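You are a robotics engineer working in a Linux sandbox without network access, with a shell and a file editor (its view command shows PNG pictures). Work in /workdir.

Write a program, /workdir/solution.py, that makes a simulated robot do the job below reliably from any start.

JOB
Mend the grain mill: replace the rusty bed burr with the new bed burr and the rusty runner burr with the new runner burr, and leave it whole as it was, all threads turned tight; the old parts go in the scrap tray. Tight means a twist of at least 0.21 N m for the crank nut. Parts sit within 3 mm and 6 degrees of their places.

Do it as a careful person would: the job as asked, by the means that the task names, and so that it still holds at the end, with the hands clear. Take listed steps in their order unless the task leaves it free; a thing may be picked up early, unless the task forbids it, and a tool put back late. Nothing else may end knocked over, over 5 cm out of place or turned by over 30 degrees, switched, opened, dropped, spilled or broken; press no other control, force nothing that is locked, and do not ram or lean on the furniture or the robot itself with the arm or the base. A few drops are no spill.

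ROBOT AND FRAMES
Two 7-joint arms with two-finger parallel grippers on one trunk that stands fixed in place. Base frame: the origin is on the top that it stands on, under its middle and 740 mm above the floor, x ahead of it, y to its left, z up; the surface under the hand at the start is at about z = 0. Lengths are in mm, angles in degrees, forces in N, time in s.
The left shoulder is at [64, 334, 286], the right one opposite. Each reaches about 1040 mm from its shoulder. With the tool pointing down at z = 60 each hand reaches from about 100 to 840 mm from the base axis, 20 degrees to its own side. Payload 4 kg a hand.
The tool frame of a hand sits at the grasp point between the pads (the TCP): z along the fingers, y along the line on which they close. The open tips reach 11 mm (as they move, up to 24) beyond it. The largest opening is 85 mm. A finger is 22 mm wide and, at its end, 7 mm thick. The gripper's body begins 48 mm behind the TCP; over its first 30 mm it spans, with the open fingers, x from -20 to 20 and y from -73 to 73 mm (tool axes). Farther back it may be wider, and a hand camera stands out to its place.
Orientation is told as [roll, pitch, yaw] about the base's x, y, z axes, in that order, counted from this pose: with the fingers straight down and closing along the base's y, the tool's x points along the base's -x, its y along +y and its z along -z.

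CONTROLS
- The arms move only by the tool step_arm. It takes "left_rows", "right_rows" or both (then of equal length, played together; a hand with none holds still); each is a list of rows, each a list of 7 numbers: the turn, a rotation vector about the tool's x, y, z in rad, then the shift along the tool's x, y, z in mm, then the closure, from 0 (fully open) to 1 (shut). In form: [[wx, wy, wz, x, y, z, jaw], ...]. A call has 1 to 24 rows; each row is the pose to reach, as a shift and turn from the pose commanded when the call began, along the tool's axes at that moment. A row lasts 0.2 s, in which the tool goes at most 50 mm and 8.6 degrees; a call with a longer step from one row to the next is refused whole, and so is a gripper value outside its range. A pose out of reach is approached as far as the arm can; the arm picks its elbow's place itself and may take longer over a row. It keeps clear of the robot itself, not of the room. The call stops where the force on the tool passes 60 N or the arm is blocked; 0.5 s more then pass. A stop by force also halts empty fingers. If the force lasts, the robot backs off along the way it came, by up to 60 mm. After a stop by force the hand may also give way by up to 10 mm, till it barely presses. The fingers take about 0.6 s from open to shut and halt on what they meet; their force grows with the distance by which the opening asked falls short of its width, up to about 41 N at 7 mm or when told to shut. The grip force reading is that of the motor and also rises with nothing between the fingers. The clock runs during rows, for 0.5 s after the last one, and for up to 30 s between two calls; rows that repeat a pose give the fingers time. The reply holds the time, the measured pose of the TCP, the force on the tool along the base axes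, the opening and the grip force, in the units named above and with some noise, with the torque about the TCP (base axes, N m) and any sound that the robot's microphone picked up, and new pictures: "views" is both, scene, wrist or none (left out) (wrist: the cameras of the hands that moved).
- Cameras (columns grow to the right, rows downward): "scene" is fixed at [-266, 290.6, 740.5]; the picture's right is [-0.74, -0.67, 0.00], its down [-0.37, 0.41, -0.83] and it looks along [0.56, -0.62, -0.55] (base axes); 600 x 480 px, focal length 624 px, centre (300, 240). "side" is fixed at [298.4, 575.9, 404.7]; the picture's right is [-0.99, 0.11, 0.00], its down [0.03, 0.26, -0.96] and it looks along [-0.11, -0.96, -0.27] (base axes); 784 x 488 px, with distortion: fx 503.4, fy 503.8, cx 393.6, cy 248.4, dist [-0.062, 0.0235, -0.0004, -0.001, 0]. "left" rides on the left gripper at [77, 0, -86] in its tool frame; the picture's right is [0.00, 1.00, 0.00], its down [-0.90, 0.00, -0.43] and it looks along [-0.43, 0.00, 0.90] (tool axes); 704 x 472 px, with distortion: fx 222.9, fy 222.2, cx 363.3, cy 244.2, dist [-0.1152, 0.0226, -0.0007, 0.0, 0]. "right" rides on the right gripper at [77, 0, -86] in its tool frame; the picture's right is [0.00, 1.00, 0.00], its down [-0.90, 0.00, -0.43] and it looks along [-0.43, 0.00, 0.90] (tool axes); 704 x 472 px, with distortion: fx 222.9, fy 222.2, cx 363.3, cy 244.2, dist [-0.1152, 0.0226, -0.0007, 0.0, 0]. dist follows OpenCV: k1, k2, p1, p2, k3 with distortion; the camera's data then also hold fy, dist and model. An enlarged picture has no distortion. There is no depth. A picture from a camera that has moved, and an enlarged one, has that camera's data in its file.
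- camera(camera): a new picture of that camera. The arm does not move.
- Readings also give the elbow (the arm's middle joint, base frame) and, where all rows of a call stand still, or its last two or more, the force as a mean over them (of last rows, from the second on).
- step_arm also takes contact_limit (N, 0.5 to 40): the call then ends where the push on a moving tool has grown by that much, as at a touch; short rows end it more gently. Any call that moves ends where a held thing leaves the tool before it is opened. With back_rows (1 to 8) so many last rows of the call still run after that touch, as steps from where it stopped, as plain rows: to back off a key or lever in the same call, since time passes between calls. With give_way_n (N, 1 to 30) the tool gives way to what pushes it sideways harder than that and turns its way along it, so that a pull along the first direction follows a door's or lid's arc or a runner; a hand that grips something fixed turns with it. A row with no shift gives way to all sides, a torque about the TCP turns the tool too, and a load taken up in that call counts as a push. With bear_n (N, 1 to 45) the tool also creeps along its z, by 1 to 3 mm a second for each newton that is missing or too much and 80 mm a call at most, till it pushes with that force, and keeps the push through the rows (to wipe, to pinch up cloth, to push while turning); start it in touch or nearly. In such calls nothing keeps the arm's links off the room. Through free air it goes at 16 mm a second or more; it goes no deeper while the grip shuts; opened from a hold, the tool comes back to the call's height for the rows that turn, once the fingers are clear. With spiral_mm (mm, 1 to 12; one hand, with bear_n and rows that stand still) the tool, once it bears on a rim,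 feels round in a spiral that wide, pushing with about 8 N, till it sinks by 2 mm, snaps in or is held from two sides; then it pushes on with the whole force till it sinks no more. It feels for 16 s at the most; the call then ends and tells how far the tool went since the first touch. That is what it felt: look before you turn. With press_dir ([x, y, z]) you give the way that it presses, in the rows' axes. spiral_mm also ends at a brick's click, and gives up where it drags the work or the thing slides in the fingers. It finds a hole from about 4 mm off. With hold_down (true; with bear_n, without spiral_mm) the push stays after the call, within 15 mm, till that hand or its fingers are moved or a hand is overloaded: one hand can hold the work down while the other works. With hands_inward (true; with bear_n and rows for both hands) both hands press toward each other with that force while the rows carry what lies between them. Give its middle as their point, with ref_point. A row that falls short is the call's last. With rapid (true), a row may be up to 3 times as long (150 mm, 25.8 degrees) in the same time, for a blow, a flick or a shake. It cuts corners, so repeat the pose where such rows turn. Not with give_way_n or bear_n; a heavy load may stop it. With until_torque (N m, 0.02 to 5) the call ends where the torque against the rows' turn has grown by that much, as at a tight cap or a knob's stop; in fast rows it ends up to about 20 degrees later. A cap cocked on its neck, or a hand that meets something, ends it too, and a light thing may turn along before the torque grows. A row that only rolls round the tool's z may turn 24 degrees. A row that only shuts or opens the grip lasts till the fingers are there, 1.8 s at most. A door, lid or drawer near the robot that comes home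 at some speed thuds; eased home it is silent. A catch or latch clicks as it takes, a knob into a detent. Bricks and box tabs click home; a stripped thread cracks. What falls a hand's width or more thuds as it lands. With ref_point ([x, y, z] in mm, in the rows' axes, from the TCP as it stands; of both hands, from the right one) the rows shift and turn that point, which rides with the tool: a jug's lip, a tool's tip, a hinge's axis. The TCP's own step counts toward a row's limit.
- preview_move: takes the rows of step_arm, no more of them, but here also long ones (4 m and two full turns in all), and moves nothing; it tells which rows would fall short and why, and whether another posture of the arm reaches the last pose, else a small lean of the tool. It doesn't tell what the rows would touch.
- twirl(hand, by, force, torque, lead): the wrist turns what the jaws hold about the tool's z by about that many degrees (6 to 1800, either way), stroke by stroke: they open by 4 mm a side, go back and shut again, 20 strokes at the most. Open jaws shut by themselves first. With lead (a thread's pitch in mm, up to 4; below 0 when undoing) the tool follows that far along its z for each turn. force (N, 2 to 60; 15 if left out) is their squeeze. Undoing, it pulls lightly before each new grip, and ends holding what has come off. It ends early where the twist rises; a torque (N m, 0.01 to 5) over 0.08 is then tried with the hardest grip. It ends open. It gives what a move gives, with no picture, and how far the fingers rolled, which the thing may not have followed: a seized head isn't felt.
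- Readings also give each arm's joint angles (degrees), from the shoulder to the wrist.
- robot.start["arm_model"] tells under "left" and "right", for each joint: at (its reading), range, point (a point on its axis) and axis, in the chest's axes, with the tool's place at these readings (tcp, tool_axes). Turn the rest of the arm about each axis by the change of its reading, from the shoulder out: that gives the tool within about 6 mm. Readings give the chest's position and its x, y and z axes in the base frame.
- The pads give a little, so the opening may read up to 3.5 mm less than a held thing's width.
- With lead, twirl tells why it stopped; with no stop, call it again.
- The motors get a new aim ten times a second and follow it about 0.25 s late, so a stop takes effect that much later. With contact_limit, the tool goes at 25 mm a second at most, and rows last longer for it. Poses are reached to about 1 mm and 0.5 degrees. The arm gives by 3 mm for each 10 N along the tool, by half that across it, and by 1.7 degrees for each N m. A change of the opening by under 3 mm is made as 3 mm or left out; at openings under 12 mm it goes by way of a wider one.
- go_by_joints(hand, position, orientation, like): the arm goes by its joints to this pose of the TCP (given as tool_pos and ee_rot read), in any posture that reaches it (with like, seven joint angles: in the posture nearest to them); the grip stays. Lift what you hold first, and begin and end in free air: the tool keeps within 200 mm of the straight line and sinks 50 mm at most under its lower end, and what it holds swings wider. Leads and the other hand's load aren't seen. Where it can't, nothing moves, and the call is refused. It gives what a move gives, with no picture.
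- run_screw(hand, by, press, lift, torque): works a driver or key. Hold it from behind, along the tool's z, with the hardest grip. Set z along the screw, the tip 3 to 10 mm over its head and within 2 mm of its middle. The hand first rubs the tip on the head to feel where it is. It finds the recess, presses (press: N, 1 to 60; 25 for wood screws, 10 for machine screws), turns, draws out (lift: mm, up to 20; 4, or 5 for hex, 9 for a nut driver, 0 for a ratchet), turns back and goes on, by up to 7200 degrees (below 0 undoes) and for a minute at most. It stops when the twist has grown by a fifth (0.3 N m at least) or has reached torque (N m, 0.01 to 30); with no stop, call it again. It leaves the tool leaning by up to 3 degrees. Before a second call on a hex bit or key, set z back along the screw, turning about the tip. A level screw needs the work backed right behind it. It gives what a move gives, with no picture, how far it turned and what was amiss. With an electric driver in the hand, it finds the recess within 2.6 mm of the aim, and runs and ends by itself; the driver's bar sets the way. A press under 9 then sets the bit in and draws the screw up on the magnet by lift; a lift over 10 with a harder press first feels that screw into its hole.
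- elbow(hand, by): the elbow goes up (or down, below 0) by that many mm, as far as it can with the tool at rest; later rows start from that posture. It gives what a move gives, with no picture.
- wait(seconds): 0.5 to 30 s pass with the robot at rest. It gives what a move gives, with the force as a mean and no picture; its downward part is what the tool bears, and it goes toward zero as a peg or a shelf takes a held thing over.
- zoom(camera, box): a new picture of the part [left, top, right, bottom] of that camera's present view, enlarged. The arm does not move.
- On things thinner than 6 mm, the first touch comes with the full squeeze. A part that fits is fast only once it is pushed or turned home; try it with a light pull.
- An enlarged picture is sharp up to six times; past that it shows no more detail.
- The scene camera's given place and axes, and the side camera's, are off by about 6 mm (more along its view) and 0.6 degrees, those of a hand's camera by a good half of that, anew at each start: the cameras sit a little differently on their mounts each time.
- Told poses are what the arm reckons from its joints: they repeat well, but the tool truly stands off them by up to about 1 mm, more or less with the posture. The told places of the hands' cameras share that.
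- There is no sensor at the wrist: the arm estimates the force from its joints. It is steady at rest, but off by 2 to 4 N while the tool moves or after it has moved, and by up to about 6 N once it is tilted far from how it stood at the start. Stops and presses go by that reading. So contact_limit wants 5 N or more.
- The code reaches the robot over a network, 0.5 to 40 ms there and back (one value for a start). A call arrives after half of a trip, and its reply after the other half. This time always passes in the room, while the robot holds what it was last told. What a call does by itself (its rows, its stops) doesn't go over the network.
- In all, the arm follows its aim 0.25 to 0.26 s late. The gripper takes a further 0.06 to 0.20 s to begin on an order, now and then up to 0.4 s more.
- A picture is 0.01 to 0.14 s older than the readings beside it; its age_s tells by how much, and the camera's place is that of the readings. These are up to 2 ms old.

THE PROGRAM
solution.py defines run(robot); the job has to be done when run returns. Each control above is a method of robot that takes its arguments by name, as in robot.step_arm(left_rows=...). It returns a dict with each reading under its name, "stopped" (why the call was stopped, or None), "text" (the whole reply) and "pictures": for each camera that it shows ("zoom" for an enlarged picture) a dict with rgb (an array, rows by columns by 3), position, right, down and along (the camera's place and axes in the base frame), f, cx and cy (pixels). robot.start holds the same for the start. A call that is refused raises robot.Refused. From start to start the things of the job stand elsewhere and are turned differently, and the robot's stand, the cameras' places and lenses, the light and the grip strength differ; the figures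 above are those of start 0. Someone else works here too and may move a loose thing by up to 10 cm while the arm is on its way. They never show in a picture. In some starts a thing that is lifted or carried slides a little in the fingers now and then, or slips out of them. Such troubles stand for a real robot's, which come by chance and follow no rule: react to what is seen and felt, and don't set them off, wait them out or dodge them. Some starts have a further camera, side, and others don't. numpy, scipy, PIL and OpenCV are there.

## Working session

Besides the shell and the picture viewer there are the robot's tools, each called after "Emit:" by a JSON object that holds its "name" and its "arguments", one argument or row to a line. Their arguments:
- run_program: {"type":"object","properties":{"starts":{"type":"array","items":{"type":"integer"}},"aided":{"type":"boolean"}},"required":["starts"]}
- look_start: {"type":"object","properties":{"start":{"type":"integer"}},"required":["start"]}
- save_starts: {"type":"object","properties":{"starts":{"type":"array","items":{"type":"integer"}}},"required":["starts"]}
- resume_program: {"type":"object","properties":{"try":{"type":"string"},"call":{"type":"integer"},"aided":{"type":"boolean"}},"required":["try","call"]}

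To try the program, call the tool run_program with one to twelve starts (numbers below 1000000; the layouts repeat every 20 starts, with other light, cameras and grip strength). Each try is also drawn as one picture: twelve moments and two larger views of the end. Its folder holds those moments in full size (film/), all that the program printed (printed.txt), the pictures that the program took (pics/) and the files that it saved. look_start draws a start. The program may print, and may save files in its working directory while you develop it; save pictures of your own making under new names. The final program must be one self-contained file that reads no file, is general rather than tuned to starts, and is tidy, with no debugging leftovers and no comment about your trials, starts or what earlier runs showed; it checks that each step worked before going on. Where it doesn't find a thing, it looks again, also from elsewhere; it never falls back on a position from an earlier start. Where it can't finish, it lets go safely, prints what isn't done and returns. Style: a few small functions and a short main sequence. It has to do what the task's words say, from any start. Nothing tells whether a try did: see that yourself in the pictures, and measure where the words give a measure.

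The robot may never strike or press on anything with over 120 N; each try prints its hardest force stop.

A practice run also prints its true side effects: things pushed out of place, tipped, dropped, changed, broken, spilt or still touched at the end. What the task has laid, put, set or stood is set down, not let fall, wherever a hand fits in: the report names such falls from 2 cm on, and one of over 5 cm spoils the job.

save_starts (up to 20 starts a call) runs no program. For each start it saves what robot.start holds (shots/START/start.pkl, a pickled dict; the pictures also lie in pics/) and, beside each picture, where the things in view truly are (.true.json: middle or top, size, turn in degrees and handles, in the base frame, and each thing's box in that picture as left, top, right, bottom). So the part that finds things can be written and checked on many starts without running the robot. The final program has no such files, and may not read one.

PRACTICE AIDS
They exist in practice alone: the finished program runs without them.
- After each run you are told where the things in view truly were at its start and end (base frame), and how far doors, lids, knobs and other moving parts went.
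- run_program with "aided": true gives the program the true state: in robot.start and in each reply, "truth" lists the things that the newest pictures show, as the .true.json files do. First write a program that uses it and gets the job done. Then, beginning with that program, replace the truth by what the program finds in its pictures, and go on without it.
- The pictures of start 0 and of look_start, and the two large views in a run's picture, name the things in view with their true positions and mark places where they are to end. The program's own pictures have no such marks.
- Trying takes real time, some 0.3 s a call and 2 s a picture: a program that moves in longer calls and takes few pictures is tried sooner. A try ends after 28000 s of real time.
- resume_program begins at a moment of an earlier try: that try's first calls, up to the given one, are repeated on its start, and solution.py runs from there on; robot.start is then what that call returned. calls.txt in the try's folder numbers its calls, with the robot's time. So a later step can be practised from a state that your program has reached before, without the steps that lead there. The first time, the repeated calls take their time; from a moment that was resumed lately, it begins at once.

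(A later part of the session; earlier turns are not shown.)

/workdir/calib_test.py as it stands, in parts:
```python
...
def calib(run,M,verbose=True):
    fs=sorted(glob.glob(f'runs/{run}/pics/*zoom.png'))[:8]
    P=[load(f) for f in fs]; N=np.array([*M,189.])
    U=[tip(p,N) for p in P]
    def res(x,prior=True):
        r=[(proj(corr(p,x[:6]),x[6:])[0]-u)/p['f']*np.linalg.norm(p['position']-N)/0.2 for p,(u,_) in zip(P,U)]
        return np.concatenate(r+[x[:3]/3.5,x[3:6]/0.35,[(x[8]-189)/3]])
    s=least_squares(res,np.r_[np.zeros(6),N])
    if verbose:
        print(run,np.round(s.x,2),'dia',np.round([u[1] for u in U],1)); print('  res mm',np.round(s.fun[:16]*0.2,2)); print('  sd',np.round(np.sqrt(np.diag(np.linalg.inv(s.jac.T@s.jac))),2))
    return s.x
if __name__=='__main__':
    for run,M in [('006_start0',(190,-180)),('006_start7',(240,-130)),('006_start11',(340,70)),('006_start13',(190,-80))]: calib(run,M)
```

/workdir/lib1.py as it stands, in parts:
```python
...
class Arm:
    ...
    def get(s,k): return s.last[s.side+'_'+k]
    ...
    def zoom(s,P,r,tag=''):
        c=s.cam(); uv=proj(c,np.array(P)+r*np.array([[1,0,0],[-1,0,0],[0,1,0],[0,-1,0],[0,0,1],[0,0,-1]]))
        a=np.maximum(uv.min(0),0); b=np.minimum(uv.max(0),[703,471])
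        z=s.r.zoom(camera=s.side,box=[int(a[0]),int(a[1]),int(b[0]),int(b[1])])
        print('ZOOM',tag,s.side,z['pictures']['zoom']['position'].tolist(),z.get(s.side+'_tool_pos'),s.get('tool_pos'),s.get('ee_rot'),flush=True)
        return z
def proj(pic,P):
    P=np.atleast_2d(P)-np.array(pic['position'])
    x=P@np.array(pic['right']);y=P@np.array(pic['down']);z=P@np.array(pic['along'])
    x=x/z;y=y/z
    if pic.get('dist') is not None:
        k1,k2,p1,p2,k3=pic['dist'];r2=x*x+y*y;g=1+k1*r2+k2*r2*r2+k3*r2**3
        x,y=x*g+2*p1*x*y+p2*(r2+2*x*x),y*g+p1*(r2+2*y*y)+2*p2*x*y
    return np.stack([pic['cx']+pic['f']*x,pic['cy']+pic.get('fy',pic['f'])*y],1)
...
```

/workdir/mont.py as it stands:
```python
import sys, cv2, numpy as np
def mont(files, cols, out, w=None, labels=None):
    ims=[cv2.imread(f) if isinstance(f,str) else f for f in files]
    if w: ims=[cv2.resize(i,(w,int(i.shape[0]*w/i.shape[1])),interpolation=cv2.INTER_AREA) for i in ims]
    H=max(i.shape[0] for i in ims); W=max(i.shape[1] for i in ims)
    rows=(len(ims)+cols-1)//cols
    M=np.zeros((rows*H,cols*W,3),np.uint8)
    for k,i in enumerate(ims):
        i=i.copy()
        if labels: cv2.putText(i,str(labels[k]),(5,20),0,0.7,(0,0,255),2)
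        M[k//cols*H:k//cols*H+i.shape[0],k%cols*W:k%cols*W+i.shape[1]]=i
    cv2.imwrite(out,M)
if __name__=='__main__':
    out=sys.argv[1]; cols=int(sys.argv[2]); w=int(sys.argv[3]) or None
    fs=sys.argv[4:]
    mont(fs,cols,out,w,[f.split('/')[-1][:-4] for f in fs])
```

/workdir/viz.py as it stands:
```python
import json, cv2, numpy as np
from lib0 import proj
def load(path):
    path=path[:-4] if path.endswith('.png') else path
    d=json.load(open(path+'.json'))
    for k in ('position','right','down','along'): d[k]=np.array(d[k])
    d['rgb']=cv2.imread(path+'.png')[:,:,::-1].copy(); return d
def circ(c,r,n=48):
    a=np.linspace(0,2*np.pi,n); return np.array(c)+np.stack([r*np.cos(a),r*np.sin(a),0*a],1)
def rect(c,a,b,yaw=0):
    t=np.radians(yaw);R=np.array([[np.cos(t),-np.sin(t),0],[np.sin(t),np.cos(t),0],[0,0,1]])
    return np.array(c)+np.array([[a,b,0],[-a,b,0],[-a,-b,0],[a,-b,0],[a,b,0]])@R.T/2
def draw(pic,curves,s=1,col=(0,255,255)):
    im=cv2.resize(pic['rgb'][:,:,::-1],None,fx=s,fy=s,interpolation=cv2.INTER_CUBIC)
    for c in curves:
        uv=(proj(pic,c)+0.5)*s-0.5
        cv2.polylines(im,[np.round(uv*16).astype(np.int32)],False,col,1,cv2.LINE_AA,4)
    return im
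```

View /workdir/tmp/m.png

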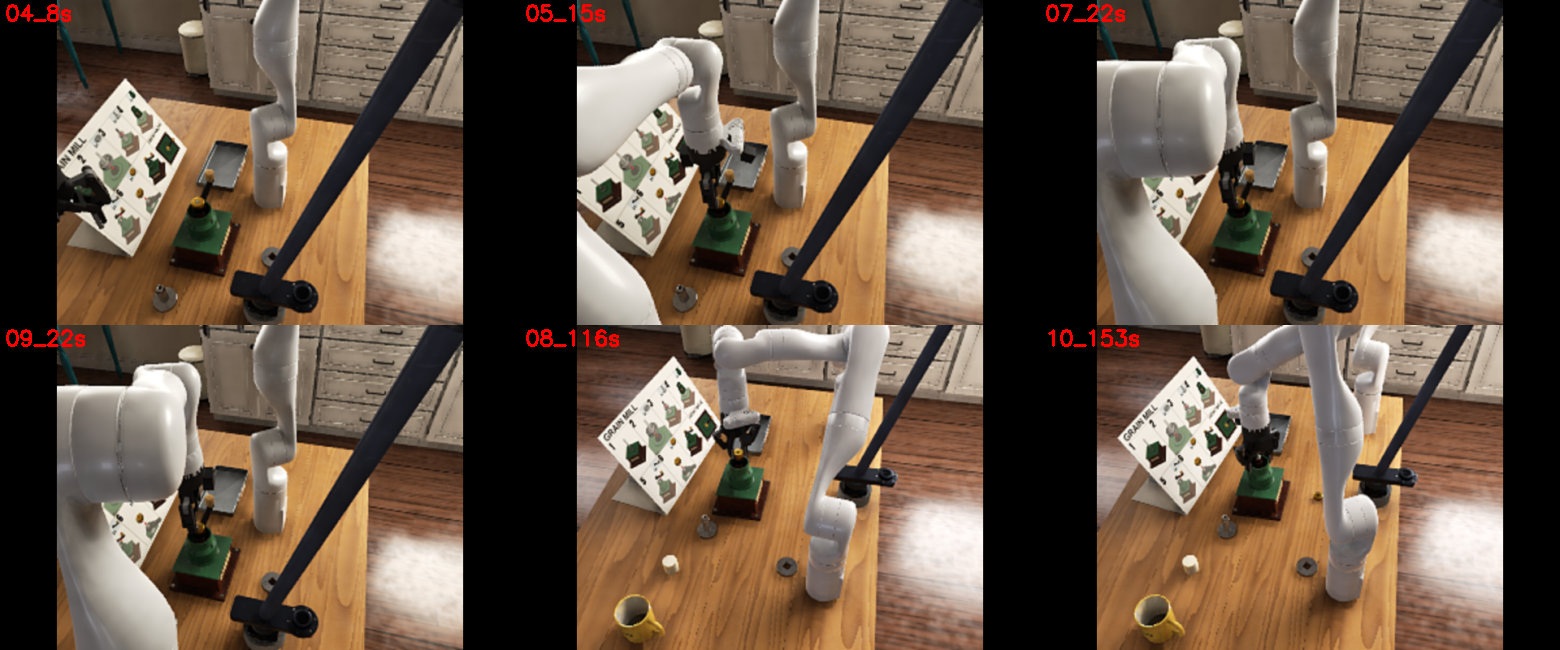

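```bash
cd /workdir && cat > stats.py <<'E'
import glob, json, numpy as np, cv2
from viz import *
def truth(s):
    T={}
    for f in glob.glob(f'shots/{s%20}/pics/*.true.json'):
        d=json.load(open(f)); d=d if isinstance(d,list) else d.get('things',d)
        for t in d:
            if 'centre' in t: T[t['name']]=t
    return T
if __name__=='__main__':
    print(open(glob.glob('shots/0/pics/*left.true.json')[0]).read()[:300])
    for s in [0,1,2,3,4,5,6,8,9,14,16,19]:
        T=truth(s); out=[]
        p=load(f'runs/007_start{s}/pics/002_left.png'); im=p['rgb'].astype(np.float32)
        M=np.array(T['mill hopper']['centre'])*[1,1,0]
        def smp(P):
            uv=proj(p,P).round().astype(int); ok=(uv[:,0]>=0)&(uv[:,0]<704)&(uv[:,1]>=0)&(uv[:,1]<472)
            if not ok.any(): return '   none       '
            c=np.median(im[uv[ok,1],uv[ok,0]],0)+4
            return '%3d %5.2f %5.2f'%(c[1],np.log(c[0]/c[1]),np.log(c[2]/c[1]))
        g=np.array([[x,y,0] for x in range(0,400,20) for y in range(-300,300,20)])
        print(s,'wood',smp(g),'|green',smp(circ(M+[0,0,81],50)),'|bed',smp(circ(np.array(T['new bed burr']['centre'])+[0,0,6],22)),'|run',smp(circ(np.array(T['new runner burr']['centre'])-[0,0,22],22)),'|nut',smp(circ(M+[0,0,189],10)),'|tray',smp(circ(M+[40,-290,4],30)),'|cndl',smp(circ(M+[130,280,40],10)))
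E
python3 stats.py; python3 - <<'E'
import sys; sys.path.insert(0,'/workdir')
import os; os.chdir('/workdir')
from stats import *
for s in range(20):
    T=truth(s); f=lambda n:[int(v) for v in T[n]['centre'][:2]]+[int(T[n]['yaw'])] if n in T else None
    print(s,'mill',f('mill hopper')[:2],'bed',f('new bed burr'),'run',f('new runner burr'),'leaf',f('mill leaflet'),'tray',f('scrap tray'),[ (n,f(n)[:2]) for n in T if n.split()[0] not in('mill','new','rusty','crank','scrap')])
E
```

```text
{"time_s": 0.0, "things": [{"name": "new bed burr", "centre": [305.0, -182.0, 6.0], "size": [58.0, 58.0, 12.0], "yaw": -132.0, "tilt": 0, "foot_top_z": [0.0, 12.0], "box": [295, 134, 323, 162]}, {"name": "new runner burr", "centre": [311.0, -84.0, 34.0], "size": [58.0, 58.0, 68.0], "yaw": -96.0, "ti
0 wood 116  0.32 -0.51 |green  84 -0.49 -0.39 |bed 159  0.03  0.00 |run 115  0.03 -0.03 |nut  91  0.30 -1.00 |tray    none        |cndl 236  0.02 -0.07
1 wood 123  0.40 -0.55 |green  79 -0.47 -0.46 |bed 103  0.11 -0.10 |run  94  0.13 -0.13 |nut 103  0.37 -1.14 |tray    none        |cndl 251  0.03 -0.10
2 wood 132  0.37 -0.54 |green  73 -0.47 -0.47 |bed 209  0.03 -0.01 |run 111  0.11 -0.10 |nut 164  0.26 -1.01 |tray    none        |cndl 256  0.01 -0.09
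0 mill [190, -180] bed [305, -182, -132] run [311, -84, -96] leaf [475, -85, -85] tray [230, -470, -90] []
1 mill [290, -130] bed [157, 74, 161] run [339, 32, 152] leaf [593, -85, -95] tray None [('votive candle', [420, 150])]
2 mill [240, -180] bed [104, -111, -122] run [355, -53, -69] leaf None tray [280, -470, -90] [('votive candle', [370, 100])]
3 mill [340, 70] bed [152, 208, -58] run [320, 261, 21] leaf [579, -13, -86] tray [380, -220, -90] []
4 mill [190, -130] bed [9, -130, 57] run [237, 37, 92] leaf [469, -257, -88] tray [230, -420, -90] [('votive candle', [320, 150])]
5 mill [190, -180] bed [214, -25, -20] run [33, -121, 72] leaf [479, -185, -92] tray None [('votive candle', [320, 100])]
6 mill [140, -80] bed [43, -205, -35] run [234, -192, -39] leaf [426, -17, -88] tray None []
7 mill [240, -130] bed [209, 154, -74] run [363, -14, -140] leaf [564, -152, -90] tray [280, -420, -90] [('votive candle', [370, 150])]
8 mill [140, -30] bed [69, 142, 174] run [262, 114, 20] leaf [425, -139, -88] tray None []
9 mill [240, -80] bed [156, 249, 57] run [292, 77, 176] leaf [462, -72, -90] tray [280, -370, -90] []
10 mill [240, -180] bed [301, -46, 107] run [237, 106, 99] leaf [553, -103, -91] tray None []
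11 mill [340, 70] bed [163, 293, -118] run [409, 211, 39] leaf [607, -46, -99] tray [380, -220, -90] []
12 mill [290, -130] bed [154, 90, 110] run [373, 27, 127] leaf [557, -136, -82] tray [330, -420, -90] [('votive candle', [420, 150])]
13 mill [190, -80] bed [106, 87, -92] run [274, 69, -26] leaf [505, 44, -88] tray [230, -370, -90] []
14 mill [240, -30] bed [249, 198, -146] run [369, 132, 169] leaf [500, -146, -78] tray None []
15 mill [240, -130] bed [238, 116, 53] run [157, 26, -99] leaf [481, -212, -86] tray [280, -420, -90] [('votive candle', [370, 150])]
16 mill [340, 70] bed [180, 225, 142] run [441, 264, 67] leaf [610, 46, -89] tray None [('votive candle', [470, 350]), ('stoneware mug', [470, 530])]
17 mill [240, -130] bed [207, 81, -47] run [103, -22, 38] leaf [525, -231, -94] tray None [('votive candle', [370, 150])]
18 mill [290, -130] bed [174, 11, -42] run [388, 31, 158] leaf [577, -53, -88] tray [330, -420, -90] [('votive candle', [420, 150])]
19 mill [340, -30] bed [282, 278, -164] run [215, 111, 46] leaf [605, -64, -98] tray [380, -320, -90] [('votive candle', [470, 250])]Traceback (most recent call last):
  File "/workdir/stats.py", line 14, in <module>
    p=load(f'runs/007_start{s}/pics/002_left.png'); im=p['rgb'].astype(np.float32)
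  File "/workdir/viz.py", line 5, in load
    d=json.load(open(path+'.json'))
                ~~~~^^^^^^^^^^^^^^
FileNotFoundError: [Errno 2] No such file or directory: 'runs/007_start3/pics/002_left.json'
```

```bash
cd /workdir && grep -aE "^l (tighten|grip|loosen|twirl)|crank nut \[" runs/007_start0/printed.txt | head -12 | cut -c1-200; echo; grep -aE "^l (tighten|grip|loosen|twirl)|crank nut \[|\|" runs/007_start1/printed.txt | grep -av PREVIEW | cut -c1-330; echo;  grep -aE "^l " runs/006_start11/printed.txt | sed -n 8,30p | cut -c1-200
```

```text
l grip [142] t 26.6 p [189.6, -179.4, 201.4] r [0.0, 0.2, 164.4] F [-0.3, 1.2, -0.5] T [0.12, 0.03, 0.1] w 27.9 gf 24.1 q [75, 34, 0, 79, 0, 66, -60] 
l tighten [153] t 27.5 p [190.6, -179.7, 201.6] r [-0.2, 0.1, 161.0] F [0.8, 1.4, -0.5] T [0.11, -0.05, 0.44] w 28.3 gf 24.4 q [75, 34, -1, 78, 1, 67, -57] 
l tighten [165] t 28.4 p [189.7, -179.6, 201.6] r [-0.3, 0.1, 157.2] F [1.6, 1.0, -1.4] T [0.29, -0.04, 0.35] w 28.9 gf 26.1 q [74, 34, -2, 78, 1, 67, -54] 
l tighten [175] t 29.3 p [189.7, -179.5, 201.6] r [-0.1, 0.3, 152.9] F [1.3, 3.4, -0.3] T [0.2, 0.02, 0.27] w 28.9 gf 26.8 q [73, 34, -3, 78, 2, 66, -50] 
l tighten [185] t 30.2 p [190.2, -179.8, 201.6] r [-0.4, 0.2, 149.1] F [1.4, 1.3, 0.1] T [0.17, 0.08, 0.21] w 28.9 gf 26.2 q [73, 34, -4, 78, 2, 67, -46] 
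l tighten [195] t 31.1 p [189.9, -179.6, 201.6] r [-0.3, 0.2, 144.7] F [1.9, 1.9, -0.8] T [0.16, 0.04, 0.21] w 28.9 gf 26.3 q [72, 34, -5, 78, 3, 67, -43] 
l tighten [205] t 32.0 p [189.8, -179.4, 201.7] r [-0.2, 0.0, 140.4] F [1.1, 3.7, -1.3] T [0.21, 0.06, 0.2] w 28.3 gf 25.4 q [72, 34, -6, 78, 4, 67, -39] 
l grip [215] t 32.9 p [189.8, -179.5, 201.7] r [-0.2, 0.0, 140.4] F [1.2, 3.8, -1.3] T [0.15, 0.08, 0.17] w 28.3 gf 39.8 q [71, 34, -6, 78, 4, 67, -39] 
l tighten [226] t 33.8 p [190.3, -179.9, 201.8] r [-0.3, 0.5, 136.1] F [2.4, 1.0, -0.5] T [0.24, -0.01, 0.22] w 27.9 gf 38.4 q [71, 34, -7, 78, 5, 66, -35] 
l tighten [236] t 34.7 p [190.5, -180.1, 201.8] r [-0.2, 0.1, 131.6] F [1.8, 3.1, -0.5] T [0.07, 0.07, 0.64] w 28.3 gf 39.2 q [70, 34, -8, 78, 5, 67, -31] 
l tighten [246] t 35.6 p [190.6, -180.3, 201.8] r [-0.3, 0.3, 126.5] F [2.9, 1.3, -0.4] T [-0.08, -0.03, 0.56] w 28.9 gf 41.0 q [70, 34, -9, 78, 6, 67, -27] 
l tighten [257] t 36.5 p [190.2, -179.7, 201.8] r [-0.3, 0.2, 120.9] F [2.5, 2.7, 0.0] T [0.11, -0.1, 0.3] w 28.9 gf 40.7 q [69, 34, -11, 78, 7, 67, -22] 

l grip [123] t 27.6 p [289.7, -129.5, 201.3] r [0.1, 0.3, 116.7] F [-0.4, -0.7, 0.0] T [0.06, -0.04, 0.13] w 28.8 gf 23.5 q [56, 33, -10, 81, 6, 65, -5] 
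l loosen [135] t 28.5 p [289.7, -129.5, 201.2] r [0.1, 0.3, 120.4] F [-1.0, -0.1, -0.3] T [-0.05, -0.16, -0.21] w 28.8 gf 23.4 q [57, 33, -9, 81, 5, 65, -8] 
l loosen [144] t 29.5 p [289.7, -129.5, 201.2] r [0.1, 0.3, 124.5] F [-0.6, 0.4, -0.5] T [-0.08, -0.15, -0.02] w 28.8 gf 23.2 q [57, 33, -8, 81, 5, 65, -12] 
l loosen [155] t 30.4 p [289.7, -129.5, 201.2] r [0.1, 0.3, 128.3] F [-1.8, 0.1, -0.3] T [0.02, -0.23, 0.0] w 28.8 gf 22.9 q [58, 32, -8, 81, 4, 65, -15] 
l loosen [165] t 31.3 p [289.7, -129.6, 201.2] r [0.2, 0.2, 132.5] F [-1.5, 0.5, 0.5] T [-0.14, -0.13, 0.14] w 28.4 gf 21.3 q [59, 32, -7, 81, 4, 65, -19] 
l loosen [179] t 32.3 p [289.5, -129.5, 201.3] r [0.2, 0.2, 135.9] F [-0.1, 0.6, 0.1] T [0.14, -0.14, -0.09] w 28.1 gf 20.6 q [59, 32, -6, 81, 3, 65, -22] 
l loosen [196] t 33.7 p [289.2, -130.0, 201.8] r [0.6, -0.2, -163.6] F [-1.9, -2.2, -0.7] T [-0.14, -0.18, 0.01] w 28.1 gf 20.4 q [86, 36, 40, 83, -24, 69, -59] 
     crank nut [290.0, -130.0, 182.0] -90.0 0
l tighten [212] t 34.8 p [290.0, -129.7, 201.6] r [0.4, -0.1, -169.7] F [-0.2, -0.2, 0.8] T [-0.07, 0.11, 0.06] w 28.4 gf 22.4 q [85, 35, 38, 82, -23, 68, -54] stopped in row 3 (left hand): the torque grew by the amount asked; the commanded pose is now the measured one
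     crank nut [290.0, -130.0, 182.0] -90.0 0
l loosen [229] t 36.2 p [290.2, -129.0, 203.1] r [0.2, -0.3, -100.2] F [-4.6, 4.6, 0.9] T [-0.03, -0.33, -0.3] w 28.4 gf 22.7 q [102, 57, 87, 83, -57, 91, -98] 
     crank nut [290.0, -130.0, 182.0] -90.0 0
l twirl [326] t 47.5 p [290.3, -129.1, 202.9] r [0.1, -0.3, -107.0] F [-1.2, 0.3, 0.2] T [-0.08, -0.22, -0.04] w 43.2 gf 0.1 q [102, 55, 85, 83, -55, 89, -93] the twist at the wrist rose to the torque asked for
   | fingers rolled: 2.0 | strokes: 2 | stopped: the twist at the wrist rose to the torque asked for
     crank nut [290.0, -130.0, 182.0] -90.0 0

l at nut [95] t 28.2 p [339.8, 69.9, 201.2] r [0.1, 0.0, -27.9] F [1.2, -1.1, 1.3] T [0.14, 0.34, -0.07] w 42.3 gf 0.0 q [3, 26, -54, 106, 24, 60, 139] 
l grip [105] t 29.8 p [339.8, 70.0, 201.3] r [0.2, 0.0, -27.9] F [1.7, -0.6, 1.3] T [0.12, 0.38, -0.06] w 28.8 gf 43.6 q [3, 26, -54, 106, 24, 60, 139] 
l undo [136] t 35.0 p [339.8, 69.9, 202.4] r [0.0, -0.1, -57.8] F [0.6, 2.4, -0.9] T [-0.29, 0.22, 0.01] w 28.0 gf 43.7 q [96, 51, 99, 109, -50, 85, -107] 
l back [153] t 40.6 p [340.7, 69.3, 202.4] r [-0.3, 0.0, -27.9] F [0.2, 0.8, 1.1] T [-0.18, 0.13, 0.02] w 40.0 gf 0.1 q [-5, 60, -101, 105, 58, 91, 103] 
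l grip [166] t 44.3 p [340.9, 69.7, 202.8] r [-0.4, 0.1, -28.2] F [-0.5, 1.7, -0.4] T [-0.23, 0.0, 0.19] w 28.0 gf 25.9 q [-5, 60, -101, 105, 58, 91, 104] 
l undo [188] t 49.0 p [340.3, 69.5, 203.8] r [-0.2, -0.5, -57.7] F [-4.3, 3.3, -3.1] T [-0.17, 0.17, -0.08] w 28.0 gf 25.2 q [96, 53, 101, 109, -52, 87, -105] 
l back [204] t 55.2 p [340.5, 69.1, 203.7] r [-0.6, 0.0, -28.3] F [0.0, 1.4, -1.5] T [-0.3, 0.03, -0.02] w 40.3 gf 0.1 q [-5, 61, -101, 105, 58, 91, 104] 
l grip [212] t 57.5 p [339.8, 70.1, 203.1] r [0.2, -0.2, -27.7] F [0.8, -2.6, -1.5] T [-0.08, 0.03, -0.15] w 28.0 gf 26.2 q [-4, 60, -101, 105, 58, 91, 103] 
l undo [235] t 62.2 p [340.0, 70.0, 204.1] r [0.1, -0.2, -57.6] F [2.9, -0.8, -1.3] T [-0.31, 0.23, 0.07] w 28.0 gf 26.5 q [96, 54, 102, 109, -52, 88, -106] 
l back [252] t 68.0 p [340.3, 70.2, 204.6] r [0.0, 0.2, -27.8] F [-1.3, 0.5, 0.3] T [-0.17, -0.03, -0.09] w 40.3 gf 0.1 q [-4, 60, -101, 105, 58, 92, 103] 
l grip [263] t 71.6 p [340.1, 69.5, 204.4] r [0.4, -0.1, -28.2] F [0.4, 2.0, -0.4] T [-0.3, 0.15, -0.1] w 28.0 gf 26.8 q [-4, 60, -101, 105, 58, 91, 103] 
l undo [288] t 76.2 p [339.9, 69.7, 205.3] r [0.1, 0.0, -58.0] F [0.0, 0.9, -0.9] T [0.17, -0.04, 0.11] w 28.0 gf 26.3 q [96, 53, 102, 108, -52, 88, -106] 
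l back [307] t 82.2 p [339.9, 69.6, 204.7] r [0.1, -0.3, -28.1] F [-0.8, 0.2, 2.5] T [0.03, -0.08, 0.01] w 40.3 gf 0.0 q [-4, 60, -101, 105, 58, 91, 103] 
l grip [316] t 84.3 p [340.0, 70.0, 205.9] r [0.0, 0.2, -27.5] F [0.9, -0.8, 0.0] T [0.17, 0.13, -0.12] w 28.0 gf 26.0 q [-4, 60, -101, 105, 58, 91, 103] 
l undo [343] t 89.0 p [339.7, 70.0, 207.0] r [0.0, 0.0, -57.6] F [-0.2, 2.8, -4.1] T [-0.28, -0.03, -0.02] w 28.0 gf 26.3 q [96, 54, 102, 108, -52, 89, -106] 
l back [364] t 95.0 p [340.8, 69.7, 208.1] r [-0.3, 0.1, -28.0] F [-0.6, 2.7, -0.5] T [-0.3, 0.05, -0.07] w 40.3 gf 0.1 q [-5, 58, -100, 105, 57, 90, 105] 
l grip [376] t 98.0 p [340.4, 69.6, 206.8] r [-0.2, 0.2, -27.9] F [0.5, 0.7, -0.9] T [-0.09, 0.07, 0.02] w 28.0 gf 26.4 q [-5, 58, -99, 105, 57, 90, 105] 
l undo [401] t 102.7 p [340.0, 69.6, 207.8] r [-0.1, -0.3, -57.9] F [-1.9, 4.9, -2.2] T [-0.31, -0.13, -0.11] w 28.0 gf 26.3 q [95, 56, 104, 108, -53, 91, -103] 
l back [419] t 108.5 p [340.1, 69.1, 208.2] r [-0.4, -0.1, -28.2] F [-1.3, 1.1, 0.3] T [-0.19, -0.11, 0.04] w 40.3 gf 0.1 q [-5, 58, -100, 105, 57, 90, 105] 
l grip [430] t 111.4 p [339.5, 70.2, 208.1] r [0.0, 0.2, -28.1] F [-0.3, -0.1, -0.3] T [-0.01, -0.01, -0.01] w 28.0 gf 25.6 q [-5, 58, -99, 105, 57, 90, 105] 
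l undo [457] t 116.1 p [339.4, 70.2, 208.7] r [0.0, -0.2, -58.0] F [1.7, 0.5, -2.6] T [0.12, 0.18, 0.07] w 28.0 gf 26.1 q [95, 56, 104, 108, -53, 91, -104] 
l pull [465] t 118.0 p [339.2, 70.2, 212.7] r [0.0, -0.2, -58.0] F [1.1, -0.1, -1.7] T [0.03, 0.28, -0.05] w 28.0 gf 43.0 q [95, 55, 105, 108, -53, 91, -104] 
l up [467] t 118.7 p [340.0, 70.0, 243.2] r [-0.1, -0.2, -58.0] F [-0.2, 1.2, -1.0] T [-0.16, -0.04, -0.27] w 28.0 gf 42.8 q [96, 53, 107, 104, -50, 94, -106] 
```

```bash
mkdir -p /workdir/src && cd /workdir && cat > src/a_base.py <<'E'
"""Mend the grain mill: swap both rusty burrs for the new ones and put it together again.

Lengths are in mm and angles in degrees, in the base frame. A pose is a 4 x 4 matrix. A part's
frame lies at the middle of its underside. A hand's heading is the way that its camera stands
out, and its tilt is how far the fingers point that way.
"""
from dataclasses import dataclass, field

import cv2
import numpy as np
from scipy.optimize import least_squares, minimize
from scipy.spatial.transform import Rotation

UP = np.array([0.0, 0.0, 1.0])
TIP_Z = 189.0      # top of the spindle
PLATE_Z = 81.0     # top of the mill's box
CELL = 2.5         # of the table maps
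GRID_X, GRID_Y = np.meshgrid(np.arange(-100, 760, CELL), np.arange(-680, 680, CELL))


class Failed(Exception):
    """A step that cannot be finished."""


class Lost(Failed):
    """The part has left the fingers."""


# ---------------------------------------------------------------- geometry

def wrap(angle, period=360):
    return (angle + period / 2) % period - period / 2


def unit(heading):
    return np.array([np.cos(np.radians(heading)), np.sin(np.radians(heading)), 0.0])


def bearing(vector):
    return np.degrees(np.arctan2(vector[1], vector[0]))


def pose(position, yaw=0.0, pitch=0.0, roll=0.0):
    matrix = np.eye(4)
    matrix[:3, :3] = Rotation.from_euler("xyz", [roll, pitch, yaw], degrees=True).as_matrix()
    matrix[:3, 3] = position
    return matrix


def tool_pose(position, heading, tilt=0.0, roll=0.0):
    return pose(position, heading + 180, tilt, roll) @ np.diag([-1.0, 1.0, -1.0, 1.0])


def tool_angles(tool):
    """Heading, tilt and roll of a tool pose."""
    roll, tilt, yaw = Rotation.from_matrix(tool[:3, :3] * [-1, 1, -1]).as_euler("xyz", degrees=True)
    return yaw + 180, tilt, roll


def shifted(matrix, by):
    return pose(by) @ matrix


def apply(matrix, points):
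    return points @ matrix[:3, :3].T + matrix[:3, 3]


def yaw_of(matrix):
    return bearing(matrix[:3, 0])


def lean_of(matrix):
    return np.degrees(np.arccos(np.clip(matrix[2, 2], -1, 1)))


def gap(a, b):
    """Level distance between two poses."""
    return np.linalg.norm(a[:2, 3] - b[:2, 3])

E
cat > src/b_vision.py <<'E'
# ---------------------------------------------------------------- pictures

def ramp(value, low, high):
    return np.clip((value - low) / (high - low), 0, 1)


def colour_maps(rgb):
    """How much each pixel looks like each material, from 0 to 1."""
    red, green, blue = np.log(rgb.astype(np.float32) + 6).transpose(2, 0, 1)
    u, v, light = red - green, green - blue, rgb.max(2).astype(np.float32)
    grey = ramp(u + v, 0.45, 0.3) * ramp(u, -0.25, -0.15)
    wood = ramp(u + v, 0.3, 0.45) * ramp(u, 0.66, 0.56) * ramp(v / np.maximum(u, 0.01), 0.7, 0.9)
    wood *= ramp(v / np.maximum(u, 0.01), 3.4, 2.8) * ramp(light, 20, 35)
    return {"wood": wood, "steel": grey * ramp(light, 25, 45), "paper": grey * ramp(light, 110, 150),
            "green": ramp(u, -0.12, -0.25), "black": ramp(light, 60, 35),
            "brass": ramp(v, 0.7, 0.9) * ramp(u, 0.6, 0.5), "rust": ramp(u, 0.55, 0.7) * ramp(light, 40, 60)}


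class View:
    """A picture with its camera; mount is that camera's error as a shift and a turn."""

    def __init__(self, picture, mount=np.zeros(6)):
        self.picture, self.rgb, self.colours = picture, picture["rgb"], None
        axes = np.array([picture[key] for key in ("right", "down", "along")], float).T
        self.position = picture["position"] + axes @ mount[:3]
        self.axes = axes @ Rotation.from_rotvec(np.radians(mount[3:])).as_matrix()

    def project(self, points):
        local = (points - self.position) @ self.axes
        flat = local[..., :2] / np.maximum(local[..., 2:], 1e-3)
        if self.picture.get("dist") is not None:
            k1, k2 = self.picture["dist"][:2]
            r2 = np.minimum((flat ** 2).sum(-1, keepdims=True), 9)
            flat = flat * (1 + k1 * r2 + k2 * r2 ** 2)
        focal = [self.picture["f"], self.picture.get("fy", self.picture["f"])]
        return flat * focal + [self.picture["cx"], self.picture["cy"]]

    def scale(self, point):
        """Pixels to the mm at a point."""
        return self.picture["f"] / ((point - self.position) @ self.axes[:, 2])

    def sample(self, image, pixels):
        return cv2.remap(image, np.clip(pixels, -9, 9999).astype(np.float32), None, cv2.INTER_LINEAR)

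    def shows(self, colour, points):
        """How much a 2-D array of points looks like a material."""
        self.colours = self.colours or colour_maps(self.rgb)
        return self.sample(self.colours[colour], self.project(points))

    def plane(self, colour, z):
        return self.shows(colour, np.dstack([GRID_X, GRID_Y, np.full_like(GRID_X, z)]))


def ring(inner, outer):
    return lambda x, y: (np.hypot(x, y) >= inner) & (np.hypot(x, y) <= outer)


def strip(x0, x1, y0, y1):
    return lambda x, y: (x >= x0) & (x <= x1) & (abs(y) >= y0) & (abs(y) <= y1)


def match(views, marks, yaws=(0,), allowed=True, agree=1):
    """Best place on the table for marks (material, height, shape, weight): its score and pose.

    The score of a place is the mean over the `agree` views that show it best.
    """
    planes = [[view.plane(colour, z) for colour, z, _, _ in marks] for view in views]
    x, y = np.meshgrid(*[np.arange(-104, 105) * CELL] * 2)
    best = (-np.inf, None)
    for yaw in yaws:
        c, s, _ = unit(yaw)
        kernels = [shape(c * x + s * y, c * y - s * x).astype(np.float32) for _, _, shape, _ in marks]
        size = int(max(np.abs(np.argwhere(k) - 104).max() for k in kernels))
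        kernels = [k[104 - size:105 + size, 104 - size:105 + size] * mark[3] / k.sum()
                   for k, mark in zip(kernels, marks)]
        scores = [sum(cv2.filter2D(p, -1, k, borderType=cv2.BORDER_CONSTANT) for p, k in zip(maps, kernels))
                  for maps in planes]
        score = np.where(allowed, np.sort(scores, 0)[-agree:].mean(0), -1)
        at = np.unravel_index(score.argmax(), score.shape)
        if score[at] > best[0]:
            best = (float(score[at]), pose([GRID_X[at], GRID_Y[at], 0], yaw))
    return best


def around(place, radius):
    return np.hypot(GRID_X - place[0, 3], GRID_Y - place[1, 3]) < radius

E
cat > t_coarse.py <<'E'
import sys,glob,time,json
exec(open('src/a_base.py').read()); exec(open('src/b_vision.py').read())
from viz import load
from stats import truth
MILL=[('green',81,ring(0,58),.7),('green',81,ring(100,125),-.4),('brass',189,ring(5,12),.3)]
DISC=[('steel',12,ring(15,27),1),('steel',4,ring(34,44),-1)]
TRAY=[('steel',10,strip(-88,88,0,48),1),('steel',15,lambda x,y: strip(-122,122,0,82)(x,y)&~strip(-106,106,0,66)(x,y),-1)]
LEAF=[('paper',8,strip(4,16,0,205),.5),('paper',45,strip(30,36,0,205),.2),('wood',0,strip(-22,-6,0,205),.3),('paper',0,strip(-22,-6,0,205),-.3),('paper',8,strip(4,16,220,250),-.3),('paper',45,strip(30,36,220,250),-.2)]
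for s in [0,1,2,3,4,5,6,8,9,14,16,19]:
    T=truth(s); t=time.time()
    V=[View(load(f)) for f in sorted(glob.glob(f'runs/007_start{s}/pics/*_left.png')+glob.glob(f'runs/007_start{s}/pics/*_right.png'))]
    def err(n,r):
        if n not in T: return '%.2f ?%s'%(r[0],r[1][:2,3])
        return '%.2f e%d,%d'%(r[0],*(r[1][:2,3]-T[n]['centre'][:2]))
    m=match(V[:4],MILL,agree=2)
    d1=match(V,DISC,agree=3); d2=match(V,DISC,allowed=~around(d1[1],50),agree=3); d3=match(V,DISC,allowed=~around(d1[1],50)&~around(d2[1],50),agree=3)
    if np.linalg.norm(d1[1][:2,3]-T['new bed burr']['centre'][:2])>30: d1,d2=d2,d1
    T['scrap tray']={'centre':np.array(T['mill hopper']['centre'])+[40,-290,0]}
    tr=match(V,TRAY,range(0,180,10),agree=2)
    lf=match(V,LEAF,range(-24,25,3),agree=2)
    e=''
    if 'mill leaflet' in T:
        L=T['mill leaflet']; e='%d %d %d'%(*(np.linalg.inv(lf[1])@[*L['centre'],1])[:2],yaw_of(lf[1])-L['yaw']-90)
    print(s,len(V),'mill',err('mill hopper',m),'bed',err('new bed burr',d1),'run',err('new runner burr',d2),'3rd %.2f'%d3[0],'tray',err('scrap tray',tr),round(yaw_of(tr[1])),'leaf %.2f'%lf[0],e,'%.1fs'%(time.time()-t))
E
python3 t_coarse.py
```

```text
0 9 mill 0.83 e-2,5 bed 0.99 e-2,2 run 0.94 e-1,1 3rd 0.60 tray 0.99 e5,-2 90 leaf 0.83 95 -2 1 15.6s
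1 9 mill 0.81 e-2,0 bed 0.96 e-2,-1 run 0.92 e1,-2 3rd 0.59 tray 1.00 e0,5 90 leaf 0.89 98 2 -1 15.5s
2 9 mill 0.83 e2,5 bed 0.99 e-1,-1 run 0.92 e0,0 3rd 0.58 tray 1.00 e2,2 90 leaf 0.89  14.9s
3 10 mill 0.81 e-2,-10 bed 0.98 e3,-3 run 0.92 e0,-1 3rd 0.70 tray 0.99 e0,2 90 leaf 0.88 99 4 -1 16.5s
4 9 mill 0.72 e5,-10 bed 0.96 e3,2 run 0.88 e0,0 3rd 0.60 tray 1.00 e7,0 90 leaf 0.90 96 2 1 14.8s
5 9 mill 0.73 e-2,7 bed 0.92 e-1,0 run 0.79 e4,-1 3rd 0.59 tray 0.99 e2,2 90 leaf 0.84 101 -4 -1 14.9s
6 9 mill 0.74 e0,-2 bed 0.99 e-3,-2 run 0.95 e-4,-3 3rd 0.54 tray 0.97 e-2,-2 90 leaf 0.85 104 7 1 15.0s
8 10 mill 0.90 e5,-10 bed 0.95 e8,0 run 0.84 e3,6 3rd 0.63 tray 0.96 e7,2 90 leaf 0.82 95 3 1 16.5s
9 9 mill 0.79 e2,-2 bed 0.94 e1,-1 run 0.87 e3,3 3rd 0.61 tray 1.00 e0,-2 90 leaf 0.81 97 0 0 15.0s
14 10 mill 0.77 e2,0 bed 0.96 e3,-3 run 0.90 e3,-2 3rd 0.64 tray 1.00 e2,2 90 leaf 0.90 98 6 0 16.8s
16 10 mill 0.79 e-5,0 bed 0.99 e5,-5 run 0.87 e6,-4 3rd 0.66 tray 1.00 e2,0 90 leaf 0.85 95 6 2 15.7s
19 10 mill 0.81 e0,-5 bed 0.92 e-2,7 run 0.86 e0,1 3rd 0.67 tray 1.00 e0,0 90 leaf 0.86 98 3 -1 15.2s
```

```bash
cd /workdir && cat > src/c_fit.py <<'E'
# ---------------------------------------------------------------- fitting outlines

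def circle(radius, z, x=0.0, lower=False, count=40):
    """Rows of point, tangent and outward normal; a lower rim shows only on its near side."""
    out = np.array([unit(a) for a in np.arange(count) * 360 / count])
    return np.hstack([out * radius + [x, 0, z], np.cross(UP, out), out * lower])


def line(start, end, count=10):
    way = np.subtract(end, start)
    return np.array([[*(start + way * k), *(way / np.linalg.norm(way)), 0, 0, 0]
                     for k in np.linspace(0.08, 0.92, count)])


def box(length, width, z, count=10):
    corners = np.array([[1, 1, 1], [-1, 1, 1], [-1, -1, 1], [1, -1, 1]]) * [length / 2, width / 2, z]
    return np.vstack([line(corners[i - 1], corners[i], count) for i in range(4)])


def edge_meter(view, outline, guess, blur):
    """A function that tells how well the outline lies on the picture's edges, for many poses."""
    sigma = max(blur * view.scale(guess[:3, 3]), 0.8)
    image = cv2.GaussianBlur(np.log(view.rgb.astype(np.float32) + 25), (0, 0), sigma)
    gx, gy = (cv2.Sobel(image, -1, *d, scale=sigma / 8) for d in ((1, 0), (0, 1)))
    tensor = np.dstack([(gx * gx).sum(2), (gx * gy).sum(2), (gy * gy).sum(2)])
    facing = ((view.position - apply(guess, outline[:, :3])) * (outline[:, 6:] @ guess[:3, :3].T)).sum(1)
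    outline = outline[facing >= 0]

    def meter(poses):
        points = np.einsum("kij,nj->kni", poses[:, :3, :3], outline[:, :3]) + poses[:, None, :3, 3]
        pixels = view.project(points)
        way = view.project(points + np.einsum("kij,nj->kni", poses[:, :3, :3], outline[:, 3:6])) - pixels
        tx, ty = (way / (np.linalg.norm(way, axis=2, keepdims=True) + 1e-9)).transpose(2, 0, 1)
        xx, xy, yy = view.sample(tensor, pixels).transpose(2, 0, 1)
        across = np.sqrt(np.maximum(ty * ty * xx - 2 * tx * ty * xy + tx * tx * yy, 0))
        along = np.sqrt(np.maximum(tx * tx * xx + 2 * tx * ty * xy + ty * ty * yy, 0))
        return (np.maximum(across - along, 0) / (across + 0.08)).mean(1)
    return meter


def varied(guess, changes):
    """The guess shifted (first three columns) and turned about its origin (last three)."""
    changes = np.atleast_2d(changes)
    poses = np.tile(guess, (len(changes), 1, 1))
    poses[:, :3, :3] = Rotation.from_rotvec(np.radians(changes[:, 3:])).as_matrix() @ guess[:3, :3]
    poses[:, :3, 3] += changes[:, :3]
    return poses


def fit(view, outline, guess, span=10.0, turn=0.0):
    """Lay an outline on the picture, within span and turn of the guess: its score and pose."""
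    rough = max(span / 12, 0.3)
    for blur, reach, swing in ((rough, span, turn), (0.4, 1.5 * rough, turn), (0.18, 0.5, min(turn, 3)),
                               (0.18, 0.12, min(turn, 0.6))):
        meter = edge_meter(view, outline, guess, blur)
        steps = np.linspace(-reach, reach, 25 if reach == span else 9)
        yaws = np.linspace(-swing, swing, 31 if swing > 3 else 9 if swing else 1)
        poses = varied(guess, [[x, y, 0, 0, 0, yaw] for x in steps for y in steps for yaw in yaws])
        scores = np.concatenate([meter(some) for some in np.array_split(poses, len(poses) // 2000 + 1)])
        guess = poses[scores.argmax()]
    return float(scores.max()), guess

E
cat > t_fit.py <<'E'
import sys,glob,time,json
for f in 'a_base b_vision c_fit'.split(): exec(open(f'src/{f}.py').read())
from viz import load
from stats import truth
from mont import mont
import calib_test
OUT=dict(
 nut=np.vstack([circle(4.3,15),circle(14.3,15),circle(14.3,0,lower=True)]),
 crank=np.vstack([circle(15,12),box(14.5,14.5,12),line([18,8,7],[70,8,7]),line([18,-8,7],[70,-8,7])]),
 hopper=np.vstack([circle(28.5,77),circle(25.7,77),circle(39,0,lower=True)]),
 bed=np.vstack([circle(29,12),circle(29,0,lower=True),box(18.5,18.5,12)]),
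 runner=np.vstack([circle(29,12),circle(10,58,count=20),box(14,14,68),circle(4.4,68,count=20)]),
 tip=np.vstack([circle(3,0),circle(4,-1,count=20)]))
def over(v,outl,P,txt=''):
    im=v.rgb[:,:,::-1].copy()
    for u in v.project(apply(P,outl[:,:3])): cv2.circle(im,tuple(int(x) for x in np.round(u*16)),24,(255,255,0),-1,cv2.LINE_AA,4)
    cv2.putText(im,txt,(5,460),0,0.8,(255,255,255),2); return im
if __name__=='__main__':
  ims=[]
  for run,M in [('006_start0',(190,-180)),('006_start11',(340,70)),('006_start7',(240,-130))]:
    x=calib_test.calib(run,M,False); c=x[:6]
    fs=sorted(glob.glob(f'runs/{run}/pics/*zoom.png')); tags=[l.split()[1] for l in open(f'runs/{run}/printed.txt') if l.startswith('ZOOM')]
    print(run,np.round(x,2))
    for k,(f,t) in enumerate(zip(fs,tags)):
        v=View(load(f),c)
        if k<8 or k in(10,11,14,15,18):
            s,P=fit(v,OUT['tip'],pose([M[0]+1,M[1]-1,x[8]]),5); print('  tip',k,'%.2f'%s,np.round(P[:2,3]-x[6:8],2))
            if run=='006_start11' and k in(0,3,7,11): ims.append(over(v,OUT['tip'],P,'%.2f'%s))
        if k in (9,13,17):
            # centre ray
            ray=v.axes@[(352-v.picture['cx'])/v.picture['f'],(236-v.picture['cy'])/v.picture['f'],1]
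            z={'nut':8,'crank':10,'hopper':60}[t]; g=v.position+ray*(z-v.position[2])/ray[2]; g[2]=0
            yaw=0
            if t=='crank': yaw=bearing(v.axes[:,1]); g-=unit(yaw)*38
            t0=time.time(); s,P=fit(v,OUT[t],pose(g,yaw),14,20 if t=='crank' else 0); print(' ',t,'%.2f'%s,np.round(P[:3,3],1),round(yaw_of(P),1),'%.1fs'%(time.time()-t0)); ims.append(over(v,OUT[t],P,'%.2f'%s))
        if k==18:
            s,P=fit(v,OUT['runner'],pose([*M,104]),5,45); print('  rusty %.2f'%s,np.round(P[:3,3],1),round(yaw_of(P),1)); ims.append(over(v,OUT['runner'],P,'%.2f'%s))
  for f,n,g in [('014','bed',[305,-182,0]),('015','runner',[311,-84,0])]:
    v=View(load(f'runs/002_start0/pics/{f}_zoom.png'),np.array([-0.67,-3.85,0.3, .03,-.22,-.09]))
    for m in('bed','runner'):
        t0=time.time(); s,P=fit(v,OUT[m],pose(np.add(g,[4,-5,0])),10,45); print(n,m,'%.2f'%s,np.round(P[:3,3],1),round(yaw_of(P),1),'%.1fs'%(time.time()-t0))
        if m==n: ims.append(over(v,OUT[m],P,'%.2f'%s))
  mont(ims[:20],5,'tmp/m.png',380)
E
python3 t_fit.py
```

```text
006_start0 [-6.7000e-01 -4.3100e+00 -6.0000e-01  3.0000e-02 -2.2000e-01 -9.0000e-02
  1.9027e+02 -1.7904e+02  1.9022e+02]
  tip 0 0.78 [-0.13  0.31]
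  tip 1 0.75 [-0.32  0.35]
  tip 2 0.66 [-0.54  0.19]
  tip 3 0.67 [ 0.01 -0.06]
  tip 4 0.69 [-0.38  0.11]
  tip 5 0.73 [ 0.15 -0.41]
  tip 6 0.77 [-0.06  0.31]
  tip 7 0.76 [-0.1  -0.23]
  nut 0.42 [239.3 -38.7   0. ] 0.0 0.2s
  tip 10 0.57 [-0.2   0.06]
  tip 11 0.63 [0.15 0.25]
  crank 0.41 [150.    8.3   0. ] -90.8 1.2s
  tip 14 0.55 [-0.46  0.48]
  tip 15 0.39 [-0.61  0.42]
  hopper 0.43 [210.4  30.3   0. ] 0.0 0.1s
  tip 18 0.44 [-0.28  0.67]
  rusty 0.41 [ 189.7 -177.9  104. ] -2.1
006_start11 [-2.1400e+00  1.3500e+00 -3.6000e-01 -1.2000e-01 -3.2000e-01  3.3000e-01
  3.4076e+02  6.9760e+01  1.8789e+02]
  tip 0 0.75 [-0.24  0.11]
  tip 1 0.75 [0.24 0.33]
  tip 2 0.73 [-0.04  0.07]
  tip 3 0.71 [-0.12  0.13]
  tip 4 0.69 [-0.01  0.28]
  tip 5 0.69 [ 0.01 -0.06]
  tip 6 0.72 [ 0.04 -0.09]
  tip 7 0.74 [-0.31 -0.14]
  nut 0.47 [171.9  39.1   0. ] 0.0 0.2s
  tip 10 0.54 [-0.04  1.04]
  tip 11 0.64 [-0.18  0.62]
  crank 0.58 [ 110.8 -162.7    0. ] -90.0 1.2s
  tip 14 0.51 [-0.05 -0.08]
  tip 15 0.44 [0.11 0.08]
  hopper 0.50 [201.1 -81.2   0. ] 0.0 0.1s
  tip 18 0.39 [ 0.3  -0.12]
  rusty 0.35 [341.5  69.2 104. ] -4.4
006_start7 [ 2.3300e+00 -2.8900e+00 -2.8000e-01  1.3000e-01 -4.0000e-02  4.0000e-02
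  2.3972e+02 -1.3083e+02  1.8978e+02]
  tip 0 0.76 [-0.09  0.06]
  tip 1 0.73 [-0.06 -0.14]
  tip 2 0.66 [-0.16  0.06]
  tip 3 0.68 [-0.12  0.03]
  tip 4 0.71 [0.04 0.21]
  tip 5 0.70 [-0.2 -0.2]
  tip 6 0.76 [-0.38  0.22]
  tip 7 0.74 [-0.25  0.1 ]
  nut 0.45 [ 100.1 -201.     0. ] 0.0 0.2s
  tip 10 0.59 [0.22 0.28]
  tip 11 0.62 [0.06 0.28]
  crank 0.59 [160.1  85.6   0. ] -89.8 1.1s
  tip 14 0.52 [-0.19 -0.71]
  tip 15 0.38 [ 2.73 -5.17]
  hopper 0.06 [289.6  46.6   0. ] 0.0 0.1s
  tip 18 0.52 [-0.48 -0.23]
  rusty 0.30 [ 238.7 -131.   104. ] 0.8
bed bed 0.65 [ 306.4 -181.2    0. ] -42.2 1.2s
bed runner 0.29 [ 305.9 -181.1    0. ] 12.9 1.3s
runner bed 0.37 [312.8 -83.5   0. ] 30.3 1.1s
runner runner 0.64 [312.9 -83.1   0. ] -6.3 1.3s
```

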